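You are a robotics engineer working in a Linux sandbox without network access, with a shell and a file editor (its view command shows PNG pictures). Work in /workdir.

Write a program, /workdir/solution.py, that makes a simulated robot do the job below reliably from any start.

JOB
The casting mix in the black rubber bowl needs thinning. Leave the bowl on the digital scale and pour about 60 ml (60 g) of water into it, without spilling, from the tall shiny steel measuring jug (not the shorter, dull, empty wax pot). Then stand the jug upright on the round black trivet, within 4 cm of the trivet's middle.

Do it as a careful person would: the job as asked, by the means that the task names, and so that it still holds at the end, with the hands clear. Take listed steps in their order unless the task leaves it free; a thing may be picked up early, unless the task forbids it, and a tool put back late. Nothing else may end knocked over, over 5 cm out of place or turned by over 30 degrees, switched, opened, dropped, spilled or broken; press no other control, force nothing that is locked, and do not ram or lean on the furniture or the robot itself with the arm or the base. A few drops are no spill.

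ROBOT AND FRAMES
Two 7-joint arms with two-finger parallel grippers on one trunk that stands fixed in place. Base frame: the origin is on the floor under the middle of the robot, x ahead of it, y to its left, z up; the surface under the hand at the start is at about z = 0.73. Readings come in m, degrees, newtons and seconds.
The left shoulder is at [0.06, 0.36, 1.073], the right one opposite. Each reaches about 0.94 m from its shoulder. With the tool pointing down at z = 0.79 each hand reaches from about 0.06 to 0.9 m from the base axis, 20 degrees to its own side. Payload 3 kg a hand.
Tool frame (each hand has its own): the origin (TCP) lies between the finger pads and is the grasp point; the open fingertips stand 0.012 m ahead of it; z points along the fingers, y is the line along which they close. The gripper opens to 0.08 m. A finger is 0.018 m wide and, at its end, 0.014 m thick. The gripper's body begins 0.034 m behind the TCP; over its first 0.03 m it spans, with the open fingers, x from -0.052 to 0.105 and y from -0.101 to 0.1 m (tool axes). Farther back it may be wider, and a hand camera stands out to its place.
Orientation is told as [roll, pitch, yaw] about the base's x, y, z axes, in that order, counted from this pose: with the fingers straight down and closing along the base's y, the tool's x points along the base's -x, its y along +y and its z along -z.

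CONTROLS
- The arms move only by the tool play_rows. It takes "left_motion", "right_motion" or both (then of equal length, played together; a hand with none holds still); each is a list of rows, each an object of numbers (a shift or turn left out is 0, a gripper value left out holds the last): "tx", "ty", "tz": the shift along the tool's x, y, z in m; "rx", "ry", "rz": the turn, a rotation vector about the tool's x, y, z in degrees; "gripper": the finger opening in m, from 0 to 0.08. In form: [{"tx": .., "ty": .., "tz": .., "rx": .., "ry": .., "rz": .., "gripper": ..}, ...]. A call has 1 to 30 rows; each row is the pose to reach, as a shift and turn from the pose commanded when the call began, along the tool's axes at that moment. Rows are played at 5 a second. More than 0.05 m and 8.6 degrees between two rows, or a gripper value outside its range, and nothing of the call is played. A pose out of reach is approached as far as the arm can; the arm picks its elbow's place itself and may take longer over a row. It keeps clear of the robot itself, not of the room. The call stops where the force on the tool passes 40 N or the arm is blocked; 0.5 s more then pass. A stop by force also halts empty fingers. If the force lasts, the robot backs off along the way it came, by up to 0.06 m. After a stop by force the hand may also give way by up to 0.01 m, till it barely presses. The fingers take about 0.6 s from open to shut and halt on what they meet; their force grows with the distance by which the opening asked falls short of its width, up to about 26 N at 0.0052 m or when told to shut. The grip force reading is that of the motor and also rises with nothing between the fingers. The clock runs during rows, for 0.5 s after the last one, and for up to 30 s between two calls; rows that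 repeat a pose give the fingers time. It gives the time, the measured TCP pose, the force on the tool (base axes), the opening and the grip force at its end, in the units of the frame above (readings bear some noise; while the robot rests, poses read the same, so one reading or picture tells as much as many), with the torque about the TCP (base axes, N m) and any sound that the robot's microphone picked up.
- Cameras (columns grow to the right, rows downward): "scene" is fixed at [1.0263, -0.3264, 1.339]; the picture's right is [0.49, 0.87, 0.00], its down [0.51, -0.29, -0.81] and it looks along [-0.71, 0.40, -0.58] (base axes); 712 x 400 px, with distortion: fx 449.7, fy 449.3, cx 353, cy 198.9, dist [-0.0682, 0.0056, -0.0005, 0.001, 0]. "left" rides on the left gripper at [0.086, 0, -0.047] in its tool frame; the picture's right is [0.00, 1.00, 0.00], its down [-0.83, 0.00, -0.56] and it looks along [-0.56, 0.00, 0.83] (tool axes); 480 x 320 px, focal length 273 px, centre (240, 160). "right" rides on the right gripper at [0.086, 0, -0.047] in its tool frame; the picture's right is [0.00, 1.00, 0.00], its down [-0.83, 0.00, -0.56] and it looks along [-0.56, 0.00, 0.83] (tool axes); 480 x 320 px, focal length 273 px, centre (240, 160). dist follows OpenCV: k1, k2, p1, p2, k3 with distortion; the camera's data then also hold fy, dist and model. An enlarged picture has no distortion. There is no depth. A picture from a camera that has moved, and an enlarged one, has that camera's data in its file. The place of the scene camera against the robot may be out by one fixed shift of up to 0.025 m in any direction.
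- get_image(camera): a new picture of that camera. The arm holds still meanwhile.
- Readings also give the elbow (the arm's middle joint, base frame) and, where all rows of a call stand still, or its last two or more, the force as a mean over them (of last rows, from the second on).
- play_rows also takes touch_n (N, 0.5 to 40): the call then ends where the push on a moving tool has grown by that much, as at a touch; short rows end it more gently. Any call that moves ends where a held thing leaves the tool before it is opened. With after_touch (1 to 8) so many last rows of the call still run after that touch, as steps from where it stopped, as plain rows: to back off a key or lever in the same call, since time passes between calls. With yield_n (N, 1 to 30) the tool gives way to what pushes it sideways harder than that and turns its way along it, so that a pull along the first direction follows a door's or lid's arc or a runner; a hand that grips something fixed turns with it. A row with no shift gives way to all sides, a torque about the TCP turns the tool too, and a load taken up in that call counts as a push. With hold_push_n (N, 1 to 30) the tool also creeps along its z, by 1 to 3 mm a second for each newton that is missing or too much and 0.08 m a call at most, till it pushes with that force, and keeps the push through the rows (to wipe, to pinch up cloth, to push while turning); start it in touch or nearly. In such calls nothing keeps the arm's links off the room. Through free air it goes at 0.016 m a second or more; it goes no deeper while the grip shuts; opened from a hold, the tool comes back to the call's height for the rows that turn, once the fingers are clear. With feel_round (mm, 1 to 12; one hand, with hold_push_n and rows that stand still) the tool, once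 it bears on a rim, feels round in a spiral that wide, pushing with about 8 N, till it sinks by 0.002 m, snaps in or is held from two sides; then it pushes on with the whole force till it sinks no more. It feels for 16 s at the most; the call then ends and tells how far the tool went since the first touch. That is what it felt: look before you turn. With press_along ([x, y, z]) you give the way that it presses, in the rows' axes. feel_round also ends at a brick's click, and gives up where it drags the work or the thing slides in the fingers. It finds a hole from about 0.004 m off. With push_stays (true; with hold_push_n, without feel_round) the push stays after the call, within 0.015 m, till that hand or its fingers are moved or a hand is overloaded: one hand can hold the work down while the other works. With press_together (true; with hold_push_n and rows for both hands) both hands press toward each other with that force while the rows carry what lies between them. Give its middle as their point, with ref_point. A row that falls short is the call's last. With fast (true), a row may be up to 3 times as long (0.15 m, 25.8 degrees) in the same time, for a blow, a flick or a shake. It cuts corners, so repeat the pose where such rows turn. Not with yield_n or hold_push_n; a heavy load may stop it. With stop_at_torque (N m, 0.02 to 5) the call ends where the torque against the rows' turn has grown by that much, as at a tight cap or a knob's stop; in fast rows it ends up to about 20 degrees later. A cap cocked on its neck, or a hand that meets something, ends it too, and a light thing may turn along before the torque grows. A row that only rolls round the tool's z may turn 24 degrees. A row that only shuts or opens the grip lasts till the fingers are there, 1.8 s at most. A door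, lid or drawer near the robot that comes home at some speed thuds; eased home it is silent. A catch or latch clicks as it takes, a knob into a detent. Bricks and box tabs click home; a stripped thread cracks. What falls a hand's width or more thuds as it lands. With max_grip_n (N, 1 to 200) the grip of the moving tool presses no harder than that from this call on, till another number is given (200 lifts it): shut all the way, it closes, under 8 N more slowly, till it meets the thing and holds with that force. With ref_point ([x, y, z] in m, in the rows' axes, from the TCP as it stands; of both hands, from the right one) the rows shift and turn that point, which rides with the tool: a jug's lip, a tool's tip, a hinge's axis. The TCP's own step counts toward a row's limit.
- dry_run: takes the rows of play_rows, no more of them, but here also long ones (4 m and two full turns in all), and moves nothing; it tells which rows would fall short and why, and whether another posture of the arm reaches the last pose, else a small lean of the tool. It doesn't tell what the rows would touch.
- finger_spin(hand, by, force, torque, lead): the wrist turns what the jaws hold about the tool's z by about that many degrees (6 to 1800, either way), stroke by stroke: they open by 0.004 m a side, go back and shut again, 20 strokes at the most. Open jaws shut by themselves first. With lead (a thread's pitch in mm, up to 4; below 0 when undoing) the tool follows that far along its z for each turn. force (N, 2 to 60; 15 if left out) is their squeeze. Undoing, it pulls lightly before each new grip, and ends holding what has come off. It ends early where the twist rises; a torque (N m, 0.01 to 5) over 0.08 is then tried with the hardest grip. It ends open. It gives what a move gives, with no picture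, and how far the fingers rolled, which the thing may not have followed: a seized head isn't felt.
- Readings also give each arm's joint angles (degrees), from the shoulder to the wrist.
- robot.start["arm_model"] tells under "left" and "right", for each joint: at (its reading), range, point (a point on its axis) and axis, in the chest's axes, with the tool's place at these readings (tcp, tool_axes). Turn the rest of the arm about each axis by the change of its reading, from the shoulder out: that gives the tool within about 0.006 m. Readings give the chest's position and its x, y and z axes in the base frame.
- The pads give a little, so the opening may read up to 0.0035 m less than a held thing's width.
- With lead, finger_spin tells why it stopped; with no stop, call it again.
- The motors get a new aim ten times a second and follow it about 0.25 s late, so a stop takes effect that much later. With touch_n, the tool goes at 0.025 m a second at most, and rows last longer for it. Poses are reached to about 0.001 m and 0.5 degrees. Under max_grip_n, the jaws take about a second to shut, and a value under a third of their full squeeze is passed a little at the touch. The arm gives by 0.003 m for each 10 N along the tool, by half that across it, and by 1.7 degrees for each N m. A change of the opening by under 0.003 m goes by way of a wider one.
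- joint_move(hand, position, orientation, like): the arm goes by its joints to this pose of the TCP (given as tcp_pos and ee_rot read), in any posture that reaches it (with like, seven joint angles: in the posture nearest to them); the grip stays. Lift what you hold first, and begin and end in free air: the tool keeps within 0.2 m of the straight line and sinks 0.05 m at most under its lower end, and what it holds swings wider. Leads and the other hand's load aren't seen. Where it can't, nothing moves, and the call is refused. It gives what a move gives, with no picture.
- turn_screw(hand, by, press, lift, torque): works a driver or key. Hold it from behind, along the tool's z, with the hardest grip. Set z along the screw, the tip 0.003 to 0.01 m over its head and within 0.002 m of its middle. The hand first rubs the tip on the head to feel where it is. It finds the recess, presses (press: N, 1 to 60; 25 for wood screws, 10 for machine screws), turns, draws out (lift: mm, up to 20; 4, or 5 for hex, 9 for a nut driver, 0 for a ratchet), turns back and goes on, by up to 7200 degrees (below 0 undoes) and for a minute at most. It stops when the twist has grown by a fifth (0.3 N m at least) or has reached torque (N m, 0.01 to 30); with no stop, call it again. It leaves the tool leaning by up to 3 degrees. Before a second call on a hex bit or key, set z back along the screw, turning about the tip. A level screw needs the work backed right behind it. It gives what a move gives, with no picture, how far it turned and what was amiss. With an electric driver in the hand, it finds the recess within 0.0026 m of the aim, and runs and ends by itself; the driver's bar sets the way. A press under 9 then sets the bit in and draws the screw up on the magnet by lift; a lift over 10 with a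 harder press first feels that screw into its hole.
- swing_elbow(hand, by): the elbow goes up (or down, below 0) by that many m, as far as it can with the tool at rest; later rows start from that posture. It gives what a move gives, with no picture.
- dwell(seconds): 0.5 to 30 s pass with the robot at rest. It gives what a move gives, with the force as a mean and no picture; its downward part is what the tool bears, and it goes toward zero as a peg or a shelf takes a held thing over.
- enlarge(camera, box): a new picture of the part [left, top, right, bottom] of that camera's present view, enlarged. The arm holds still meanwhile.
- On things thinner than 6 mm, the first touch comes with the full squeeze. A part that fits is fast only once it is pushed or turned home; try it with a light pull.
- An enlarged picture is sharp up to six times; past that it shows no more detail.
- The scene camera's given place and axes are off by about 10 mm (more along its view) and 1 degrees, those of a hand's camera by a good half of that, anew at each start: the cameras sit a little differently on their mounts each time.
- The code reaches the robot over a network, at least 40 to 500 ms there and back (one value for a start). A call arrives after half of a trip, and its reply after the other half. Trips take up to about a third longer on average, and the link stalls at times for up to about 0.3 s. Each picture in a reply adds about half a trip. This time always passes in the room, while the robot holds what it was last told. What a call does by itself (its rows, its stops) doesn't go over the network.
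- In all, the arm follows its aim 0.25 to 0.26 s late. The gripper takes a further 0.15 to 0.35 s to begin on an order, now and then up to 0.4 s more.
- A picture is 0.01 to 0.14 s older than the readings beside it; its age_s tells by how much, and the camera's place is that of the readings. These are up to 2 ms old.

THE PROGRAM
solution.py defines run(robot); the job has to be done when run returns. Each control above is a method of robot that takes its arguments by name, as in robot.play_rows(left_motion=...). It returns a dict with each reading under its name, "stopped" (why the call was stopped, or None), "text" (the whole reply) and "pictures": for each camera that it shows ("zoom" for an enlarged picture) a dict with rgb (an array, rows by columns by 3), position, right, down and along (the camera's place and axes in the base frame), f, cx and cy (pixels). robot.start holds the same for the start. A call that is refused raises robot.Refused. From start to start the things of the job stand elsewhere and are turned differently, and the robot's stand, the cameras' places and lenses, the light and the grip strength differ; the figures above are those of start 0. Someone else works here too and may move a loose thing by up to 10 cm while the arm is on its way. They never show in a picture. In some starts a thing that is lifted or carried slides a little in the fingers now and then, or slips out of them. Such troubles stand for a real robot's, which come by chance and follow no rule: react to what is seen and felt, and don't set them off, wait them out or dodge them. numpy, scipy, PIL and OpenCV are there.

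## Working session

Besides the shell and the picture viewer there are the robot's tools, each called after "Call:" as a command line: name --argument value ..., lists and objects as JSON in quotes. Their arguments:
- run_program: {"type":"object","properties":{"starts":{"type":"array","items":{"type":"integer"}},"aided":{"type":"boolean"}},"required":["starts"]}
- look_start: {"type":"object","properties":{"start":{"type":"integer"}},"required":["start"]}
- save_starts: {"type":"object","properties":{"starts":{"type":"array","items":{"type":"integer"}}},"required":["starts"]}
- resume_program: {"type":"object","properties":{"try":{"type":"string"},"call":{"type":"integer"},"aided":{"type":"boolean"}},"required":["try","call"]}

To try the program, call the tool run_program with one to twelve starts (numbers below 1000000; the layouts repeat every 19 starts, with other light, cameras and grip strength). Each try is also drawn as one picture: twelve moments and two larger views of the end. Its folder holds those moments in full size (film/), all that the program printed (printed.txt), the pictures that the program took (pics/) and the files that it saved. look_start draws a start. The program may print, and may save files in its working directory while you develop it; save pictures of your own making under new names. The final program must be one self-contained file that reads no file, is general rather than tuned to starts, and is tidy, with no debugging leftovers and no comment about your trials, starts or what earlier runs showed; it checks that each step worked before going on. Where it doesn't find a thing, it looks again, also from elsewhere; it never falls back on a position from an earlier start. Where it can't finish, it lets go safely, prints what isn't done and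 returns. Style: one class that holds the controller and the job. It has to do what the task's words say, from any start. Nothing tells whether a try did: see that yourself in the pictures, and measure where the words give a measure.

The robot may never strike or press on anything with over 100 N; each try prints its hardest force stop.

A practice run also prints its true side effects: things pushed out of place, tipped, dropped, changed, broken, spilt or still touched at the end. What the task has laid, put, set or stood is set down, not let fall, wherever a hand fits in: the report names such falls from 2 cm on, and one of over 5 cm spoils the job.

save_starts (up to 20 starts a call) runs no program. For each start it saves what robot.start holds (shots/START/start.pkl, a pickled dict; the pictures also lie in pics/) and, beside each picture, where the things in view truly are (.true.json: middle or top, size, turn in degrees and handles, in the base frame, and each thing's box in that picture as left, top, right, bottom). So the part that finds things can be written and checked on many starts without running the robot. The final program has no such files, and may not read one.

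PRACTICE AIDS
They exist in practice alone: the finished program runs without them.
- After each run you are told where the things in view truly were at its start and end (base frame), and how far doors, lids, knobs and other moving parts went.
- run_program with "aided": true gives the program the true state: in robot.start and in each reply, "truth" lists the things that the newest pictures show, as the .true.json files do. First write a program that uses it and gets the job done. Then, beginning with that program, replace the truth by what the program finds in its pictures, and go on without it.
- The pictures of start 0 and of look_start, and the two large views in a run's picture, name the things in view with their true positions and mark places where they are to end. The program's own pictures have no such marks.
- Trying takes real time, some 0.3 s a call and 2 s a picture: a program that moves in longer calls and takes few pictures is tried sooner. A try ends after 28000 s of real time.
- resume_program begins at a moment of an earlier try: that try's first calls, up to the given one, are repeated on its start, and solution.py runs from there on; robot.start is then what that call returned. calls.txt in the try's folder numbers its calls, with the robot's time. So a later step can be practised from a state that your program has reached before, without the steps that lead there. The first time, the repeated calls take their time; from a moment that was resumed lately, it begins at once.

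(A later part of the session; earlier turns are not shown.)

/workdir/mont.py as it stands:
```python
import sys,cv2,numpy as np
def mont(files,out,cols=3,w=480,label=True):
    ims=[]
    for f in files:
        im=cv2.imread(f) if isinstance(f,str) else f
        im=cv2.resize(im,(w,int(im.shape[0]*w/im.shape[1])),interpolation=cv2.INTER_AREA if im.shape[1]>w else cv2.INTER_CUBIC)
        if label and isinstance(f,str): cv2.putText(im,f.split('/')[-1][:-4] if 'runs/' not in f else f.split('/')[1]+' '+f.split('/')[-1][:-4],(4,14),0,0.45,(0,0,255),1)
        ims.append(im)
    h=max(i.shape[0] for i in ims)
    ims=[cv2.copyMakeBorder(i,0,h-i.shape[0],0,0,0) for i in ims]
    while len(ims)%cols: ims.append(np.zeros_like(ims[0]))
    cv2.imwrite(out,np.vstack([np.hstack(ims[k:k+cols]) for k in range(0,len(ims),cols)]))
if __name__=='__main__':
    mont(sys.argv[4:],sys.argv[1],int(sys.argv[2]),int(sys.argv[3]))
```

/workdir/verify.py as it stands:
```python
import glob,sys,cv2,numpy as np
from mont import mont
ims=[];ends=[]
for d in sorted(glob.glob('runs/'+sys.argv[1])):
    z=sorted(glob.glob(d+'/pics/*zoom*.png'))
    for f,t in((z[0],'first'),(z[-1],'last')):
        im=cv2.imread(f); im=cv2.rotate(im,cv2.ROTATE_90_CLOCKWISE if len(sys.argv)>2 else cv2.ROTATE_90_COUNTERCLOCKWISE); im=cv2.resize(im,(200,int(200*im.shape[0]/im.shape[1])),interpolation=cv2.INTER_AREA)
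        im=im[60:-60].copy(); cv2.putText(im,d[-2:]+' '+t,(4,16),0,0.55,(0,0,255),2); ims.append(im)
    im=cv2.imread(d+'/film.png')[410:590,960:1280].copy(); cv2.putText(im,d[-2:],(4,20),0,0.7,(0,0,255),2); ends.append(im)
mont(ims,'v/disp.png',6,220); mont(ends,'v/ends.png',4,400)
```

View /workdir/v/disp.png

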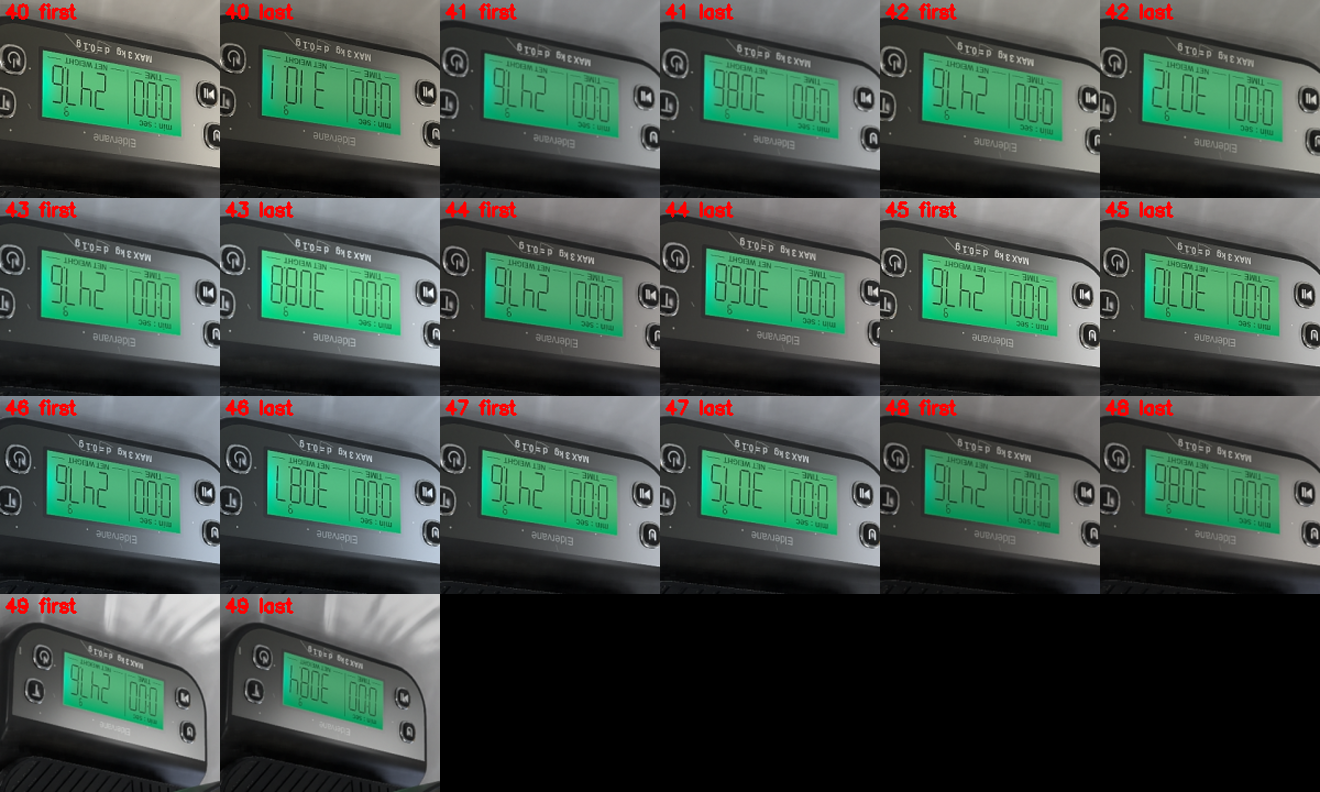

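View /workdir/v/ends.png

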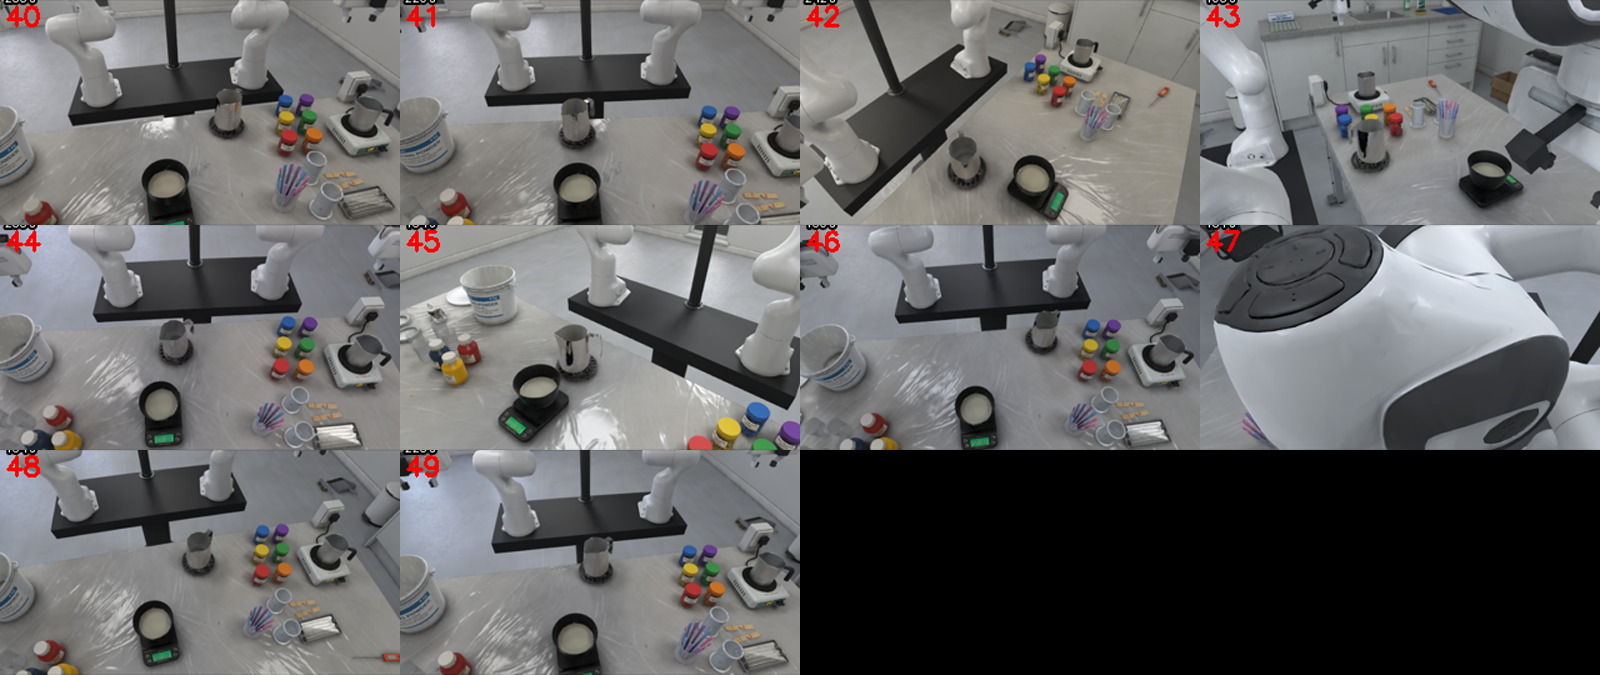

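Call:
run_program --starts '[50,51,52,53,54,55,56,57,58,59]'

```text
start 50: the program ran to its end; ended at 162 s after 91 calls; force stops 0; side effects: none; picture: runs/019_start50/film.png
truly, at the start (base frame, m): steel measuring jug middle [0.618, 0.065, 0.799], turned 93.0 degrees; rubber mixing bowl middle [0.728, -0.154, 0.803], turned 92.0 degrees; trivet top [0.415, 0.022, 0.744], turned 17.0 degrees; red jar lid middle [0.615, 0.28, 0.812], turned 70.0 degrees; orange jar lid middle [0.625, 0.37, 0.812], turned 82.0 degrees; yellow jar lid middle [0.52, 0.315, 0.812], turned 65.0 degrees; stirring stick middle [0.779, 0.194, 0.804], turned -110.0 degrees; stirring stick middle [0.788, 0.207, 0.804], turned -142.0 degrees; stirring stick middle [0.778, 0.181, 0.804], turned -81.0 degrees; stirring stick middle [0.801, 0.212, 0.804], turned -172.0 degrees; stirring stick middle [0.783, 0.168, 0.804], turned -52.0 degrees; stirring stick middle [0.815, 0.211, 0.804], turned 159.0 degrees; stirring stick middle [0.795, 0.159, 0.804], turned -22.0 degrees; wax pellet jar middle [0.615, 0.28, 0.773], turned 70.0 degrees; green jar lid middle [0.53, 0.405, 0.812], turned 90.0 degrees; stirring stick middle [0.826, 0.203, 0.804], turned 130.0 degrees
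truly, at the end (base frame, m): steel measuring jug middle [0.41, 0.034, 0.813], turned 128.0 degrees; rubber mixing bowl middle [0.728, -0.154, 0.803], turned 92.0 degrees; purple jar lid middle [0.43, 0.45, 0.812], turned 80.0 degrees; wax pouring pot middle [0.607, 0.6, 0.848], turned 55.0 degrees; pail handle middle [0.436, -0.733, 0.849], turned to 122.0 degrees (shut 122.0, open 0.0); green jar lid middle [0.53, 0.405, 0.812], turned 90.0 degrees; blue jar lid middle [0.42, 0.36, 0.812], turned 75.0 degrees; wax melter plug middle [0.409, 0.725, 0.822], turned 90.0 degrees; wax pellet jar middle [0.43, 0.45, 0.773], turned 80.0 degrees; powder pail middle [0.5, -0.71, 0.825], turned 110.0 degrees; yellow jar lid middle [0.52, 0.315, 0.812], turned 65.0 degrees; wax pellet jar middle [0.53, 0.405, 0.773], turned 90.0 degrees; wax pellet jar middle [0.42, 0.36, 0.773], turned 75.0 degrees; orange jar lid middle [0.625, 0.37, 0.812], turned 82.0 degrees
truly, parts that move: tare button slides from 0 (shut) to 1 (open) mm: -0 at the start, -0 to -0 on the way, -0 at the end; unit button slides from 0 (shut) to 1 (open) mm: -0 at the start, -0 to -0 on the way, -0 at the end; power button slides from 0 (shut) to 1 (open) mm: -0 at the start, -0 to -0 on the way, -0 at the end; timer button slides from 0 (shut) to 1 (open) mm: -0 at the start, -0 to -0 on the way, -0 at the end; pail handle turns from 122 (shut) to 0 (open) degrees: 122 at the start, 122 to 122 on the way, 122 at the end
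The scale shows 58.9 g of water added.

start 51: the program ran to its end; ended at 162 s after 92 calls; force stops 0; side effects: none; picture: runs/019_start51/film.png
truly, at the start (base frame, m): steel measuring jug middle [0.65, 0.026, 0.799], turned 166.0 degrees; rubber mixing bowl middle [0.678, -0.154, 0.803], turned 92.0 degrees; trivet top [0.386, 0.153, 0.744], turned 129.0 degrees; red jar lid middle [0.565, 0.28, 0.812], turned 70.0 degrees; stirring stick middle [0.729, 0.195, 0.804], turned -110.0 degrees; stirring stick middle [0.728, 0.181, 0.804], turned -81.0 degrees; stirring stick middle [0.738, 0.207, 0.804], turned -142.0 degrees; stirring stick middle [0.733, 0.168, 0.804], turned -52.0 degrees; stirring stick middle [0.751, 0.213, 0.804], turned -172.0 degrees; stirring stick middle [0.745, 0.16, 0.804], turned -22.0 degrees; stirring stick middle [0.765, 0.211, 0.804], turned 159.0 degrees; stirring stick middle [0.758, 0.157, 0.804], turned 7.0 degrees; stirring stick middle [0.776, 0.203, 0.804], turned 130.0 degrees; stirring stick middle [0.772, 0.162, 0.804], turned 37.0 degrees; stirring stick middle [0.782, 0.19, 0.804], turned 99.0 degrees; orange jar lid middle [0.575, 0.37, 0.812], turned 82.0 degrees
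truly, at the end (base frame, m): steel measuring jug middle [0.381, 0.167, 0.813], turned 128.0 degrees; rubber mixing bowl middle [0.678, -0.154, 0.803], turned 92.0 degrees; pail handle middle [0.386, -0.733, 0.849], turned to 122.0 degrees (shut 122.0, open 0.0); blue jar lid middle [0.37, 0.36, 0.812], turned 75.0 degrees; powder pail middle [0.45, -0.71, 0.825], turned 110.0 degrees; red pigment cap middle [0.695, -0.515, 0.825], turned 125.0 degrees
truly, parts that move: power button slides from 0 (shut) to 1 (open) mm: -0 at the start, -0 to -0 on the way, -0 at the end; unit button slides from 0 (shut) to 1 (open) mm: -0 at the start, -0 to -0 on the way, -0 at the end; timer button slides from 0 (shut) to 1 (open) mm: -0 at the start, -0 to -0 on the way, -0 at the end; tare button slides from 0 (shut) to 1 (open) mm: -0 at the start, -0 to -0 on the way, -0 at the end; pail handle turns from 122 (shut) to 0 (open) degrees: 122 at the start, 122 to 122 on the way, 122 at the end
The scale shows 58.7 g of water added.

start 52: the program ran to its end; ended at 161 s after 95 calls; force stops 0; side effects: none; picture: runs/019_start52/film.png
truly, at the start (base frame, m): steel measuring jug middle [0.499, 0.128, 0.799], turned 98.0 degrees; rubber mixing bowl middle [0.678, -0.154, 0.803], turned 92.0 degrees; trivet top [0.358, -0.262, 0.744], turned 99.0 degrees; red pigment cap middle [0.695, -0.515, 0.825], turned 125.0 degrees; yellow jar lid middle [0.47, 0.315, 0.812], turned 65.0 degrees; blue jar lid middle [0.37, 0.36, 0.812], turned 75.0 degrees; yellow pigment cap middle [0.78, -0.465, 0.825], turned 100.0 degrees
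truly, at the end (base frame, m): steel measuring jug middle [0.351, -0.249, 0.813], turned 113.0 degrees; rubber mixing bowl middle [0.678, -0.154, 0.803], turned 92.0 degrees; wax pouring pot middle [0.557, 0.6, 0.848], turned 55.0 degrees; purple jar lid middle [0.38, 0.45, 0.812], turned 80.0 degrees; green jar lid middle [0.48, 0.405, 0.812], turned 90.0 degrees; pail handle middle [0.386, -0.733, 0.849], turned to 122.0 degrees (shut 122.0, open 0.0); blue jar lid middle [0.37, 0.36, 0.812], turned 75.0 degrees; powder pail middle [0.45, -0.71, 0.825], turned 110.0 degrees; wax melter plug middle [0.359, 0.725, 0.822], turned 90.0 degrees; yellow jar lid middle [0.47, 0.315, 0.812], turned 65.0 degrees; wax pellet jar middle [0.38, 0.45, 0.773], turned 80.0 degrees; orange jar lid middle [0.575, 0.37, 0.812], turned 82.0 degrees; wax pellet jar middle [0.48, 0.405, 0.773], turned 90.0 degrees; wax melter middle [0.555, 0.585, 0.764], turned 90.0 degrees; red pigment cap middle [0.695, -0.515, 0.825], turned 125.0 degrees; wax pellet jar middle [0.37, 0.36, 0.773], turned 75.0 degrees
truly, parts that move: tare button slides from 0 (shut) to 1 (open) mm: -0 at the start, -0 to -0 on the way, -0 at the end; unit button slides from 0 (shut) to 1 (open) mm: -0 at the start, -0 to -0 on the way, -0 at the end; power button slides from 0 (shut) to 1 (open) mm: -0 at the start, -0 to -0 on the way, -0 at the end; timer button slides from 0 (shut) to 1 (open) mm: -0 at the start, -0 to -0 on the way, -0 at the end; pail handle turns from 122 (shut) to 0 (open) degrees: 122 at the start, 122 to 122 on the way, 122 at the end
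The scale shows 58.8 g of water added.

start 53: the program ran to its end; ended at 177 s after 91 calls; force stops 0; side effects: none; picture: runs/019_start53/film.png
truly, at the start (base frame, m): steel measuring jug middle [0.557, 0.221, 0.799], turned 173.0 degrees; rubber mixing bowl middle [0.628, -0.054, 0.803], turned 92.0 degrees; trivet top [0.382, 0.102, 0.744], turned -88.0 degrees; red jar lid middle [0.515, 0.38, 0.812], turned 70.0 degrees; orange jar lid middle [0.525, 0.47, 0.812], turned 82.0 degrees; stirring stick middle [0.679, 0.295, 0.804], turned -110.0 degrees; stirring stick middle [0.688, 0.307, 0.804], turned -142.0 degrees; stirring stick middle [0.678, 0.281, 0.804], turned -81.0 degrees; stirring stick middle [0.701, 0.312, 0.804], turned -172.0 degrees; stirring stick middle [0.683, 0.268, 0.804], turned -52.0 degrees; yellow jar lid middle [0.42, 0.415, 0.812], turned 65.0 degrees; stirring stick middle [0.715, 0.311, 0.804], turned 159.0 degrees; stirring stick middle [0.695, 0.26, 0.804], turned -22.0 degrees; stirring stick middle [0.726, 0.303, 0.804], turned 130.0 degrees; stirring stick middle [0.708, 0.257, 0.804], turned 7.0 degrees; stirring stick middle [0.732, 0.29, 0.804], turned 99.0 degrees
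truly, at the end (base frame, m): steel measuring jug middle [0.371, 0.111, 0.813], turned 139.0 degrees; rubber mixing bowl middle [0.628, -0.054, 0.803], turned 92.0 degrees; pail handle middle [0.336, -0.633, 0.849], turned to 122.0 degrees (shut 122.0, open 0.0); green jar lid middle [0.43, 0.505, 0.812], turned 90.0 degrees; purple jar lid middle [0.33, 0.55, 0.812], turned 80.0 degrees; powder pail middle [0.4, -0.61, 0.825], turned 110.0 degrees; yellow jar lid middle [0.42, 0.415, 0.812], turned 65.0 degrees; orange jar lid middle [0.525, 0.47, 0.812], turned 82.0 degrees; blue jar lid middle [0.32, 0.46, 0.812], turned 75.0 degrees; red jar lid middle [0.515, 0.38, 0.812], turned 70.0 degrees; wax pellet jar middle [0.43, 0.505, 0.773], turned 90.0 degrees; wax pellet jar middle [0.33, 0.55, 0.773], turned 80.0 degrees; wax pellet jar middle [0.42, 0.415, 0.773], turned 65.0 degrees; red pigment cap middle [0.645, -0.415, 0.825], turned 125.0 degrees; wax pellet jar middle [0.525, 0.47, 0.773], turned 82.0 degrees; wax pellet jar middle [0.32, 0.46, 0.773], turned 75.0 degrees
truly, parts that move: tare button slides from 0 (shut) to 1 (open) mm: -0 at the start, -0 to -0 on the way, -0 at the end; unit button slides from 0 (shut) to 1 (open) mm: -0 at the start, -0 to -0 on the way, -0 at the end; power button slides from 0 (shut) to 1 (open) mm: -0 at the start, -0 to -0 on the way, -0 at the end; timer button slides from 0 (shut) to 1 (open) mm: -0 at the start, -0 to -0 on the way, -0 at the end; pail handle turns from 122 (shut) to 0 (open) degrees: 122 at the start, 122 to 122 on the way, 122 at the end
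The scale shows 59.4 g of water added.

start 54: the program ran to its end; ended at 160 s after 94 calls; force stops 0; side effects: none; picture: runs/019_start54/film.png
truly, at the start (base frame, m): steel measuring jug middle [0.514, 0.029, 0.799], turned 99.0 degrees; rubber mixing bowl middle [0.628, -0.154, 0.803], turned 92.0 degrees; trivet top [0.331, -0.07, 0.744], turned -83.0 degrees; stirring stick middle [0.683, 0.168, 0.804], turned -52.0 degrees; stirring stick middle [0.678, 0.181, 0.804], turned -81.0 degrees; stirring stick middle [0.695, 0.16, 0.804], turned -22.0 degrees; stirring stick middle [0.679, 0.195, 0.804], turned -110.0 degrees; stirring stick middle [0.708, 0.157, 0.804], turned 7.0 degrees; stirring stick middle [0.688, 0.207, 0.804], turned -142.0 degrees; stirring stick middle [0.722, 0.162, 0.804], turned 37.0 degrees; stirring stick middle [0.701, 0.212, 0.804], turned -172.0 degrees; stirring stick middle [0.731, 0.175, 0.804], turned 69.0 degrees; stirring stick middle [0.715, 0.211, 0.804], turned 159.0 degrees; stirring stick middle [0.732, 0.19, 0.804], turned 99.0 degrees; stirring stick middle [0.726, 0.203, 0.804], turned 130.0 degrees; stick beaker middle [0.707, 0.182, 0.779], turned 120.0 degrees
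truly, at the end (base frame, m): steel measuring jug middle [0.324, -0.058, 0.813], turned 129.0 degrees; rubber mixing bowl middle [0.628, -0.154, 0.803], turned 92.0 degrees; wax pouring pot middle [0.507, 0.6, 0.848], turned 55.0 degrees; purple jar lid middle [0.33, 0.45, 0.812], turned 80.0 degrees; green jar lid middle [0.43, 0.405, 0.812], turned 90.0 degrees; pail handle middle [0.336, -0.733, 0.849], turned to 122.0 degrees (shut 122.0, open 0.0); orange jar lid middle [0.525, 0.37, 0.812], turned 82.0 degrees; blue jar lid middle [0.32, 0.36, 0.812], turned 75.0 degrees; powder pail middle [0.4, -0.71, 0.825], turned 110.0 degrees; red pigment cap middle [0.645, -0.515, 0.825], turned 125.0 degrees; yellow jar lid middle [0.42, 0.315, 0.812], turned 65.0 degrees; wax melter plug middle [0.309, 0.725, 0.822], turned 90.0 degrees; wax pellet jar middle [0.33, 0.45, 0.773], turned 80.0 degrees; wax melter middle [0.505, 0.585, 0.764], turned 90.0 degrees; wax pellet jar middle [0.43, 0.405, 0.773], turned 90.0 degrees; red jar lid middle [0.515, 0.28, 0.812], turned 70.0 degrees
truly, parts that move: unit button slides from 0 (shut) to 1 (open) mm: -0 at the start, -0 to -0 on the way, -0 at the end; tare button slides from 0 (shut) to 1 (open) mm: -0 at the start, -0 to -0 on the way, -0 at the end; power button slides from 0 (shut) to 1 (open) mm: -0 at the start, -0 to -0 on the way, -0 at the end; timer button slides from 0 (shut) to 1 (open) mm: -0 at the start, -0 to -0 on the way, -0 at the end; pail handle turns from 122 (shut) to 0 (open) degrees: 122 at the start, 122 to 122 on the way, 122 at the end
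The scale shows 62.9 g of water added.

start 55: the program ran to its end; ended at 154 s after 90 calls; force stops 0; side effects: none; picture: runs/019_start55/film.png
truly, at the start (base frame, m): steel measuring jug middle [0.409, 0.231, 0.799], turned 179.0 degrees; rubber mixing bowl middle [0.678, -0.054, 0.803], turned 92.0 degrees; trivet top [0.466, -0.089, 0.744], turned -35.0 degrees; red jar lid middle [0.565, 0.38, 0.812], turned 70.0 degrees; yellow jar lid middle [0.47, 0.415, 0.812], turned 65.0 degrees; stirring stick middle [0.728, 0.281, 0.804], turned -81.0 degrees; stirring stick middle [0.733, 0.268, 0.804], turned -52.0 degrees; wax pellet jar middle [0.565, 0.38, 0.773], turned 70.0 degrees; stirring stick middle [0.729, 0.295, 0.804], turned -110.0 degrees; stirring stick middle [0.745, 0.26, 0.804], turned -22.0 degrees; wax pellet jar middle [0.47, 0.415, 0.773], turned 65.0 degrees; stirring stick middle [0.738, 0.307, 0.804], turned -142.0 degrees; stirring stick middle [0.758, 0.257, 0.804], turned 7.0 degrees; orange jar lid middle [0.575, 0.47, 0.812], turned 82.0 degrees; red pigment cap middle [0.695, -0.415, 0.825], turned 125.0 degrees; stirring stick middle [0.751, 0.313, 0.804], turned -172.0 degrees
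truly, at the end (base frame, m): steel measuring jug middle [0.458, -0.08, 0.813], turned 137.0 degrees; rubber mixing bowl middle [0.678, -0.054, 0.803], turned 92.0 degrees; pail handle middle [0.386, -0.633, 0.849], turned to 122.0 degrees (shut 122.0, open 0.0); powder pail middle [0.45, -0.61, 0.825], turned 110.0 degrees
truly, parts that move: tare button slides from 0 (shut) to 1 (open) mm: -0 at the start, -0 to -0 on the way, -0 at the end; power button slides from 0 (shut) to 1 (open) mm: -0 at the start, -0 to -0 on the way, -0 at the end; unit button slides from 0 (shut) to 1 (open) mm: -0 at the start, -0 to -0 on the way, -0 at the end; timer button slides from 0 (shut) to 1 (open) mm: -0 at the start, -0 to -0 on the way, -0 at the end; pail handle turns from 122 (shut) to 0 (open) degrees: 122 at the start, 122 to 122 on the way, 122 at the end
The scale shows 58.8 g of water added.

start 56: the program ran to its end; ended at 167 s after 95 calls; force stops 0; side effects: none; picture: runs/019_start56/film.png
truly, at the start (base frame, m): steel measuring jug middle [0.406, 0.124, 0.799], turned -75.0 degrees; rubber mixing bowl middle [0.628, -0.154, 0.803], turned 92.0 degrees; trivet top [0.31, -0.145, 0.744], turned -70.0 degrees; red pigment cap middle [0.645, -0.515, 0.825], turned 125.0 degrees; yellow pigment cap middle [0.73, -0.465, 0.825], turned 100.0 degrees; red jar lid middle [0.515, 0.28, 0.812], turned 70.0 degrees; blue pigment cap middle [0.725, -0.565, 0.825], turned 85.0 degrees; pigment bottle middle [0.645, -0.515, 0.78], turned 125.0 degrees; pigment bottle middle [0.73, -0.465, 0.78], turned 100.0 degrees; yellow jar lid middle [0.42, 0.315, 0.812], turned 65.0 degrees; ribbed scale mat middle [0.626, -0.154, 0.758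], turned 92.0 degrees; stirring stick middle [0.678, 0.181, 0.804], turned -81.0 degrees; stirring stick middle [0.679, 0.195, 0.804], turned -110.0 degrees; stirring stick middle [0.683, 0.168, 0.804], turned -52.0 degrees; orange jar lid middle [0.525, 0.37, 0.812], turned 82.0 degrees; stirring stick middle [0.688, 0.207, 0.804], turned -142.0 degrees
truly, at the end (base frame, m): steel measuring jug middle [0.303, -0.134, 0.813], turned 129.0 degrees; rubber mixing bowl middle [0.628, -0.154, 0.803], turned 92.0 degrees; pail handle middle [0.336, -0.733, 0.849], turned to 122.0 degrees (shut 122.0, open 0.0); powder pail middle [0.4, -0.71, 0.825], turned 110.0 degrees; red pigment cap middle [0.645, -0.515, 0.825], turned 125.0 degrees; yellow jar lid middle [0.42, 0.315, 0.812], turned 65.0 degrees; red jar lid middle [0.515, 0.28, 0.812], turned 70.0 degrees
truly, parts that move: power button slides from 0 (shut) to 1 (open) mm: -0 at the start, -0 to -0 on the way, -0 at the end; unit button slides from 0 (shut) to 1 (open) mm: -0 at the start, -0 to -0 on the way, -0 at the end; timer button slides from 0 (shut) to 1 (open) mm: -0 at the start, -0 to -0 on the way, -0 at the end; tare button slides from 0 (shut) to 1 (open) mm: -0 at the start, -0 to -0 on the way, -0 at the end; pail handle turns from 122 (shut) to 0 (open) degrees: 122 at the start, 122 to 122 on the way, 122 at the end
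The scale shows 60.5 g of water added.

start 57: the program ran to its end; ended at 173 s after 91 calls; force stops 0; side effects: none; picture: runs/019_start57/film.png
truly, at the start (base frame, m): steel measuring jug middle [0.527, 0.015, 0.799], turned -177.0 degrees; rubber mixing bowl middle [0.628, -0.154, 0.803], turned 92.0 degrees; trivet top [0.337, 0.019, 0.744], turned 174.0 degrees; red jar lid middle [0.515, 0.28, 0.812], turned 70.0 degrees; yellow jar lid middle [0.42, 0.315, 0.812], turned 65.0 degrees; orange jar lid middle [0.525, 0.37, 0.812], turned 82.0 degrees; stirring stick middle [0.678, 0.181, 0.804], turned -81.0 degrees; stirring stick middle [0.679, 0.195, 0.804], turned -110.0 degrees; wax pellet jar middle [0.515, 0.28, 0.773], turned 70.0 degrees; stirring stick middle [0.683, 0.168, 0.804], turned -52.0 degrees; stirring stick middle [0.688, 0.207, 0.804], turned -142.0 degrees; stirring stick middle [0.695, 0.16, 0.804], turned -22.0 degrees; stirring stick middle [0.701, 0.212, 0.804], turned -172.0 degrees; green jar lid middle [0.43, 0.405, 0.812], turned 90.0 degrees; stirring stick middle [0.708, 0.157, 0.804], turned 7.0 degrees; stirring stick middle [0.715, 0.211, 0.804], turned 159.0 degrees
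truly, at the end (base frame, m): steel measuring jug middle [0.329, 0.029, 0.813], turned 130.0 degrees; rubber mixing bowl middle [0.628, -0.154, 0.803], turned 92.0 degrees; wax pouring pot middle [0.507, 0.6, 0.848], turned 55.0 degrees; purple jar lid middle [0.33, 0.45, 0.812], turned 80.0 degrees; green jar lid middle [0.43, 0.405, 0.812], turned 90.0 degrees; pail handle middle [0.336, -0.733, 0.849], turned to 122.0 degrees (shut 122.0, open 0.0); orange jar lid middle [0.525, 0.37, 0.812], turned 82.0 degrees; blue jar lid middle [0.32, 0.36, 0.812], turned 75.0 degrees; powder pail middle [0.4, -0.71, 0.825], turned 110.0 degrees; red pigment cap middle [0.645, -0.515, 0.825], turned 125.0 degrees; yellow jar lid middle [0.42, 0.315, 0.812], turned 65.0 degrees; wax melter plug middle [0.309, 0.725, 0.822], turned 90.0 degrees; wax pellet jar middle [0.33, 0.45, 0.773], turned 80.0 degrees; wax melter middle [0.505, 0.585, 0.764], turned 90.0 degrees; wax pellet jar middle [0.43, 0.405, 0.773], turned 90.0 degrees; red jar lid middle [0.515, 0.28, 0.812], turned 70.0 degrees
truly, parts that move: tare button slides from 0 (shut) to 1 (open) mm: -0 at the start, -0 to -0 on the way, -0 at the end; unit button slides from 0 (shut) to 1 (open) mm: -0 at the start, -0 to -0 on the way, -0 at the end; power button slides from 0 (shut) to 1 (open) mm: -0 at the start, -0 to -0 on the way, -0 at the end; timer button slides from 0 (shut) to 1 (open) mm: -0 at the start, -0 to -0 on the way, -0 at the end; pail handle turns from 122 (shut) to 0 (open) degrees: 122 at the start, 122 to 122 on the way, 122 at the end
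The scale shows 60.6 g of water added.

start 58: the program ran to its end; ended at 335 s after 187 calls; force stops 0; side effects: none; picture: runs/019_start58/film.png
truly, at the start (base frame, m): steel measuring jug middle [0.668, 0.07, 0.799], turned -81.0 degrees; rubber mixing bowl middle [0.628, -0.104, 0.803], turned 92.0 degrees; trivet top [0.32, -0.163, 0.744], turned 146.0 degrees; red pigment cap middle [0.645, -0.465, 0.825], turned 125.0 degrees; stirring stick middle [0.683, 0.218, 0.804], turned -52.0 degrees; stirring stick middle [0.695, 0.209, 0.804], turned -22.0 degrees; stirring stick middle [0.678, 0.231, 0.804], turned -81.0 degrees; stirring stick middle [0.709, 0.207, 0.804], turned 7.0 degrees; stirring stick middle [0.679, 0.244, 0.804], turned -110.0 degrees; stirring stick middle [0.722, 0.212, 0.804], turned 37.0 degrees; stirring stick middle [0.688, 0.257, 0.804], turned -142.0 degrees; stirring stick middle [0.731, 0.225, 0.804], turned 69.0 degrees; stirring stick middle [0.701, 0.262, 0.804], turned -172.0 degrees; stirring stick middle [0.732, 0.239, 0.804], turned 99.0 degrees; stirring stick middle [0.715, 0.261, 0.804], turned 159.0 degrees; stirring stick middle [0.726, 0.253, 0.804], turned 130.0 degrees
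truly, at the end (base frame, m): steel measuring jug middle [0.307, -0.153, 0.813], turned 144.0 degrees; rubber mixing bowl middle [0.628, -0.104, 0.803], turned 92.0 degrees; wax pouring pot middle [0.507, 0.65, 0.848], turned 55.0 degrees; green jar lid middle [0.43, 0.455, 0.812], turned 90.0 degrees; purple jar lid middle [0.33, 0.5, 0.812], turned 80.0 degrees; pail handle middle [0.336, -0.683, 0.849], turned to 122.0 degrees (shut 122.0, open 0.0); orange jar lid middle [0.525, 0.42, 0.812], turned 82.0 degrees; blue jar lid middle [0.32, 0.41, 0.812], turned 75.0 degrees; yellow jar lid middle [0.42, 0.365, 0.812], turned 65.0 degrees; powder pail middle [0.4, -0.66, 0.825], turned 110.0 degrees; wax pellet jar middle [0.43, 0.455, 0.773], turned 90.0 degrees; red pigment cap middle [0.645, -0.465, 0.825], turned 125.0 degrees; red jar lid middle [0.515, 0.33, 0.812], turned 70.0 degrees; wax pellet jar middle [0.33, 0.5, 0.773], turned 80.0 degrees; wax pellet jar middle [0.525, 0.42, 0.773], turned 82.0 degrees; wax melter middle [0.505, 0.635, 0.764], turned 90.0 degrees
truly, parts that move: tare button slides from 0 (shut) to 1 (open) mm: -0 at the start, -0 to -0 on the way, -0 at the end; unit button slides from 0 (shut) to 1 (open) mm: -0 at the start, -0 to -0 on the way, -0 at the end; power button slides from 0 (shut) to 1 (open) mm: -0 at the start, -0 to -0 on the way, -0 at the end; timer button slides from 0 (shut) to 1 (open) mm: -0 at the start, -0 to -0 on the way, -0 at the end; pail handle turns from 122 (shut) to 0 (open) degrees: 122 at the start, 122 to 122 on the way, 122 at the end
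Starting afresh: the jug no longer hangs in the hand.
Starting afresh: the jug no longer hangs in the hand.
Starting afresh: the jug no longer hangs in the hand.
Starting afresh: the jug no longer hangs in the hand.
The scale shows 61.9 g of water added.

start 59: the program ran to its end; ended at 165 s after 90 calls; force stops 0; side effects: none; picture: runs/019_start59/film.png
truly, at the start (base frame, m): steel measuring jug middle [0.584, 0.079, 0.799], turned -86.0 degrees; rubber mixing bowl middle [0.628, -0.104, 0.803], turned 92.0 degrees; trivet top [0.342, 0.158, 0.744], turned 145.0 degrees; ribbed scale mat middle [0.626, -0.104, 0.758], turned 92.0 degrees; unit button middle [0.719, -0.148, 0.751], slid to -0.0 (shut 0.0, open 0.001); timer button middle [0.735, -0.144, 0.748], slid to -0.0 (shut 0.0, open 0.001); digital scale middle [0.655, -0.103, 0.743], turned 92.0 degrees; stirring stick middle [0.679, 0.245, 0.804], turned -110.0 degrees; stirring stick middle [0.688, 0.257, 0.804], turned -142.0 degrees; red jar lid middle [0.515, 0.33, 0.812], turned 70.0 degrees; stirring stick middle [0.678, 0.231, 0.804], turned -81.0 degrees; stirring stick middle [0.701, 0.262, 0.804], turned -172.0 degrees; stirring stick middle [0.683, 0.218, 0.804], turned -52.0 degrees; tare button middle [0.716, -0.053, 0.751], slid to -0.0 (shut 0.0, open 0.001); stirring stick middle [0.715, 0.261, 0.804], turned 159.0 degrees; stirring stick middle [0.695, 0.21, 0.804], turned -22.0 degrees
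truly, at the end (base frame, m): steel measuring jug middle [0.334, 0.169, 0.813], turned 134.0 degrees; rubber mixing bowl middle [0.628, -0.104, 0.803], turned 92.0 degrees; green jar lid middle [0.43, 0.455, 0.812], turned 90.0 degrees; purple jar lid middle [0.33, 0.5, 0.812], turned 80.0 degrees; pail handle middle [0.336, -0.683, 0.849], turned to 122.0 degrees (shut 122.0, open 0.0); orange jar lid middle [0.525, 0.42, 0.812], turned 82.0 degrees; blue jar lid middle [0.32, 0.41, 0.812], turned 75.0 degrees; powder pail middle [0.4, -0.66, 0.825], turned 110.0 degrees; yellow jar lid middle [0.42, 0.365, 0.812], turned 65.0 degrees; wax pellet jar middle [0.43, 0.455, 0.773], turned 90.0 degrees; red pigment cap middle [0.645, -0.465, 0.825], turned 125.0 degrees; red jar lid middle [0.515, 0.33, 0.812], turned 70.0 degrees; wax pellet jar middle [0.33, 0.5, 0.773], turned 80.0 degrees; wax pellet jar middle [0.525, 0.42, 0.773], turned 82.0 degrees; wax pellet jar middle [0.32, 0.41, 0.773], turned 75.0 degrees; wax pellet jar middle [0.42, 0.365, 0.773], turned 65.0 degrees
truly, parts that move: unit button slides from 0 (shut) to 1 (open) mm: -0 at the start, -0 to -0 on the way, -0 at the end; timer button slides from 0 (shut) to 1 (open) mm: -0 at the start, -0 to -0 on the way, -0 at the end; tare button slides from 0 (shut) to 1 (open) mm: -0 at the start, -0 to -0 on the way, -0 at the end; power button slides from 0 (shut) to 1 (open) mm: -0 at the start, -0 to -0 on the way, -0 at the end; pail handle turns from 122 (shut) to 0 (open) degrees: 122 at the start, 122 to 122 on the way, 122 at the end
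The scale shows 58.6 g of water added.
```

```bash
cd /workdir && python verify.py '019_*' cw; cmp solution.py runs/019_start59/solution.py && cmp solution.py runs/018_start40/solution.py && echo same; python - <<'E'
import glob,sys
sys.path.insert(0,'/workdir')
from mont import mont
fs=sorted(glob.glob('/workdir/runs/019_start58/pics/*_right.png'))
print([f.split('/')[-1][:3] for f in fs]); mont([f.replace('/workdir/','') for f in fs[6:]],'/workdir/v/a.png',5,320)
E
```

```text
same
['000', '003', '008', '012', '015', '019', '024', '028', '031', '050', '055', '058', '077', '082', '085', '104', '108', '111', '198', '201', '204', '213', '220']
```

View /workdir/v/disp.png

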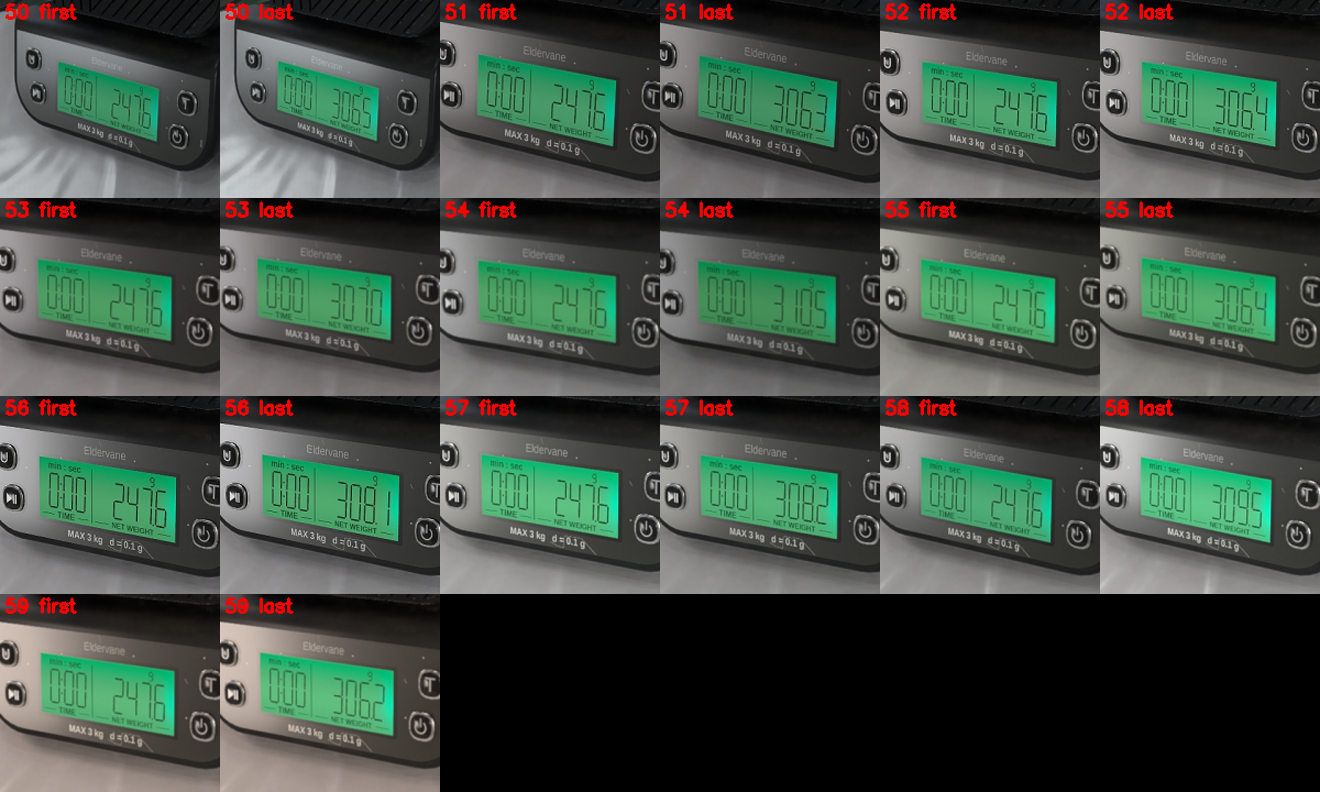

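View /workdir/v/ends.png

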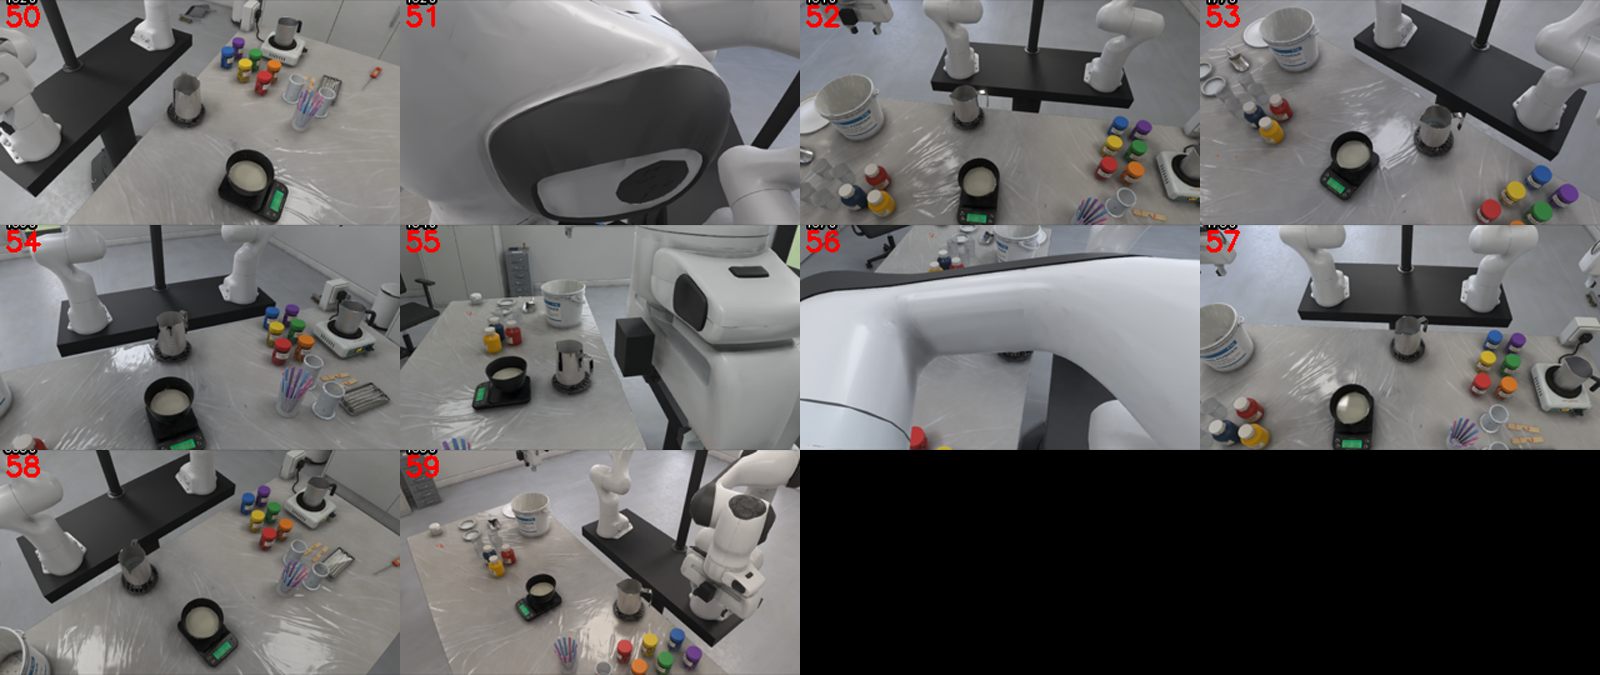

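View /workdir/v/a.png

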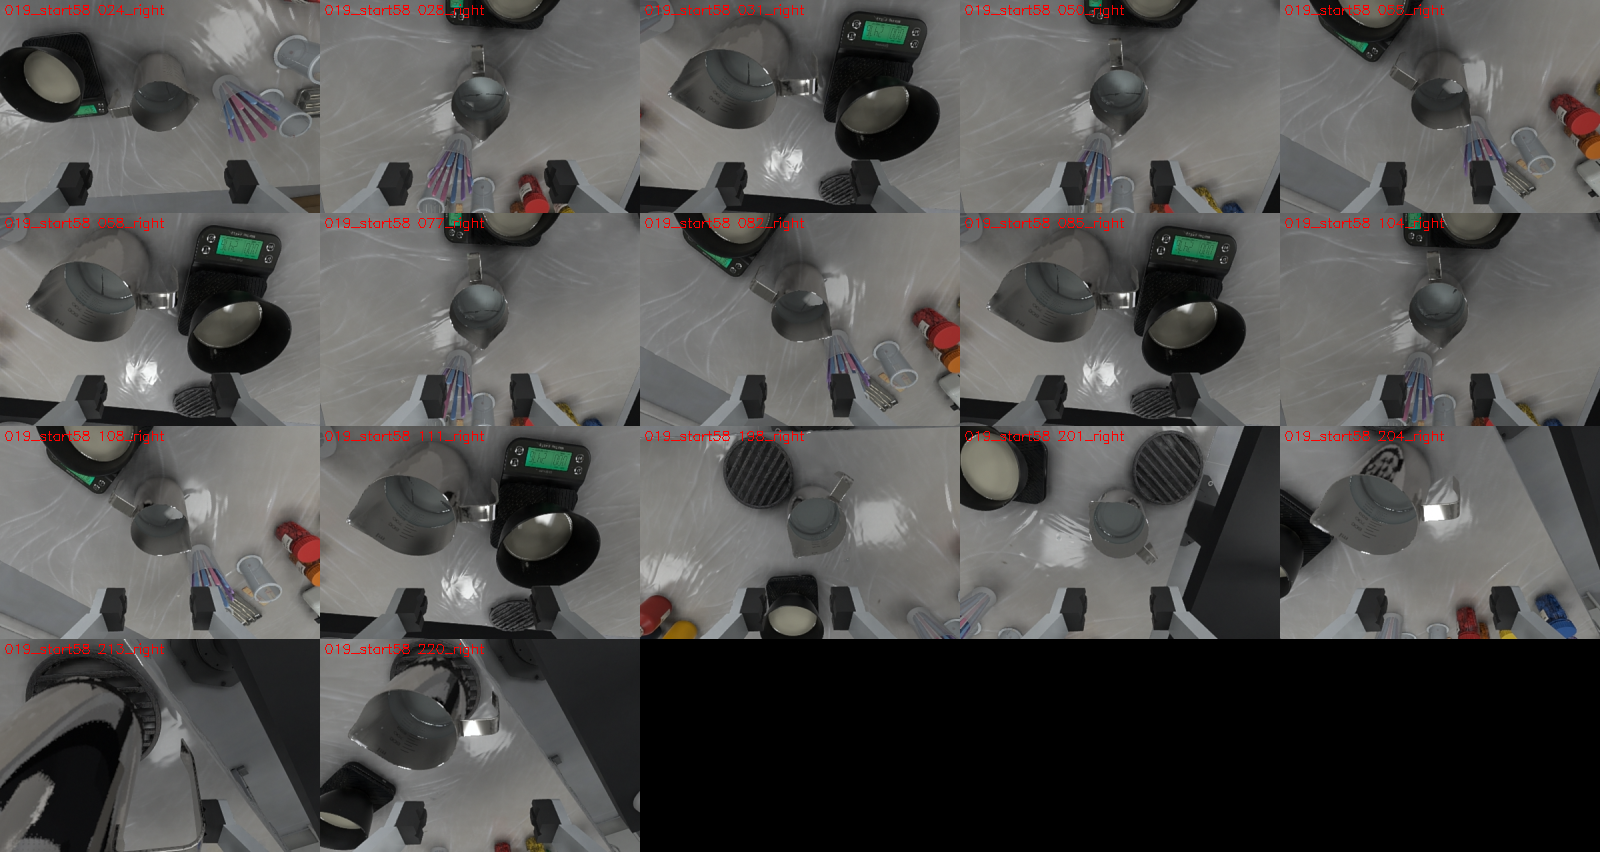

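```bash
cd /workdir && python - <<'E'
import glob
from mont import mont
out=[]
for s in (40,44):
    fs=sorted(glob.glob(f'runs/018_start{s}/pics/*_right.png')); print(s,[f.split('/')[-1][:3] for f in fs]); out+=fs[8:]
mont(out,'v/a.png',5,320)
E
sed -n 40,54p runs/018_start40/calls.txt | tr '\n' ';'; ls -l solution.py; grep -c -E "Spy|FAKES|pickle" solution.py
```

```text
40 ['000', '003', '008', '012', '015', '019', '023', '026', '029', '068', '072', '075', '149', '156']
44 ['000', '003', '008', '012', '015', '019', '023', '027', '030', '046', '050', '053', '095', '099', '102', '169', '176']
40 71.0 s get_image;41 71.2 s enlarge;42 72.4 s dwell;43 72.5 s enlarge;44 73.6 s play_rows;45 78.2 s play_rows;46 82.7 s play_rows;47 83.8 s dwell;48 84.9 s dwell;49 86.0 s dwell;50 87.1 s dwell;51 88.3 s play_rows;52 88.4 s dry_run;53 90.6 s play_rows;54 90.7 s get_image;-rw-r--r-- 1 agent agent 57791 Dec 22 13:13 solution.py
0
```

View /workdir/v/a.png

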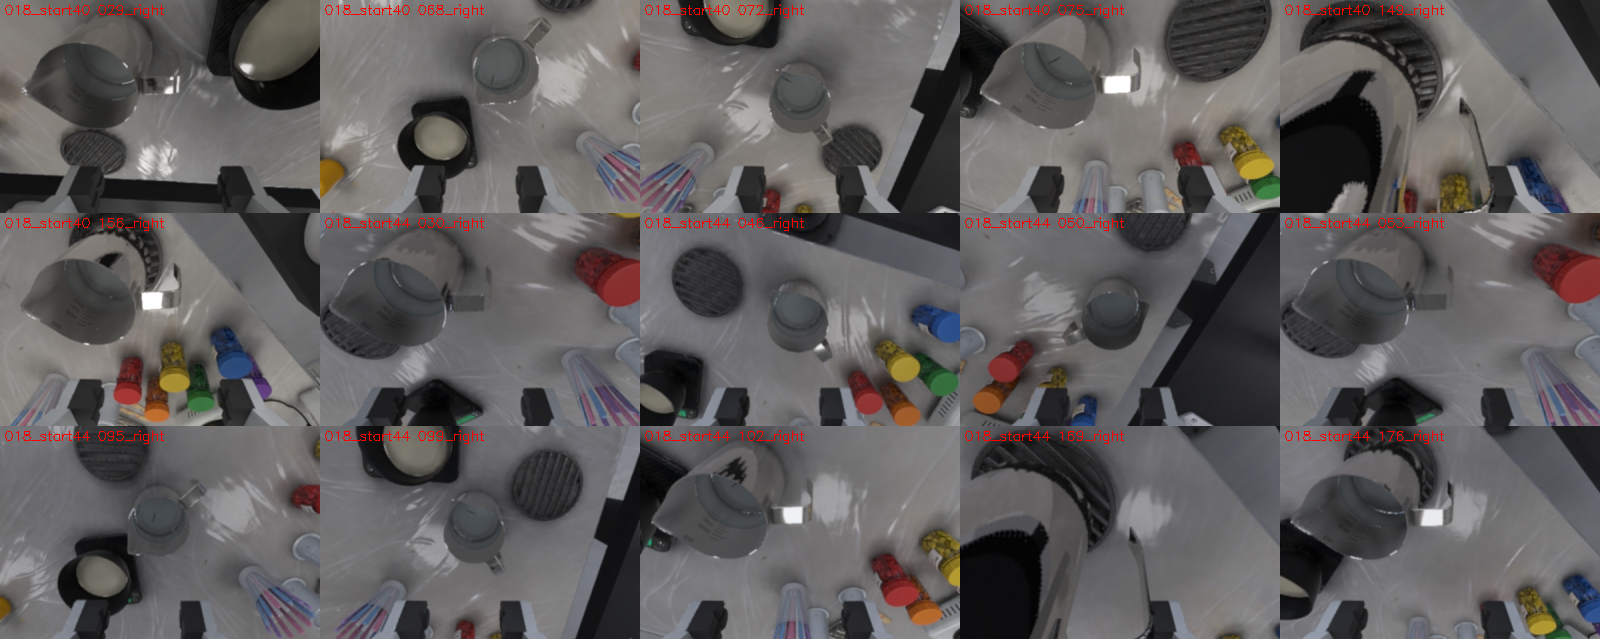

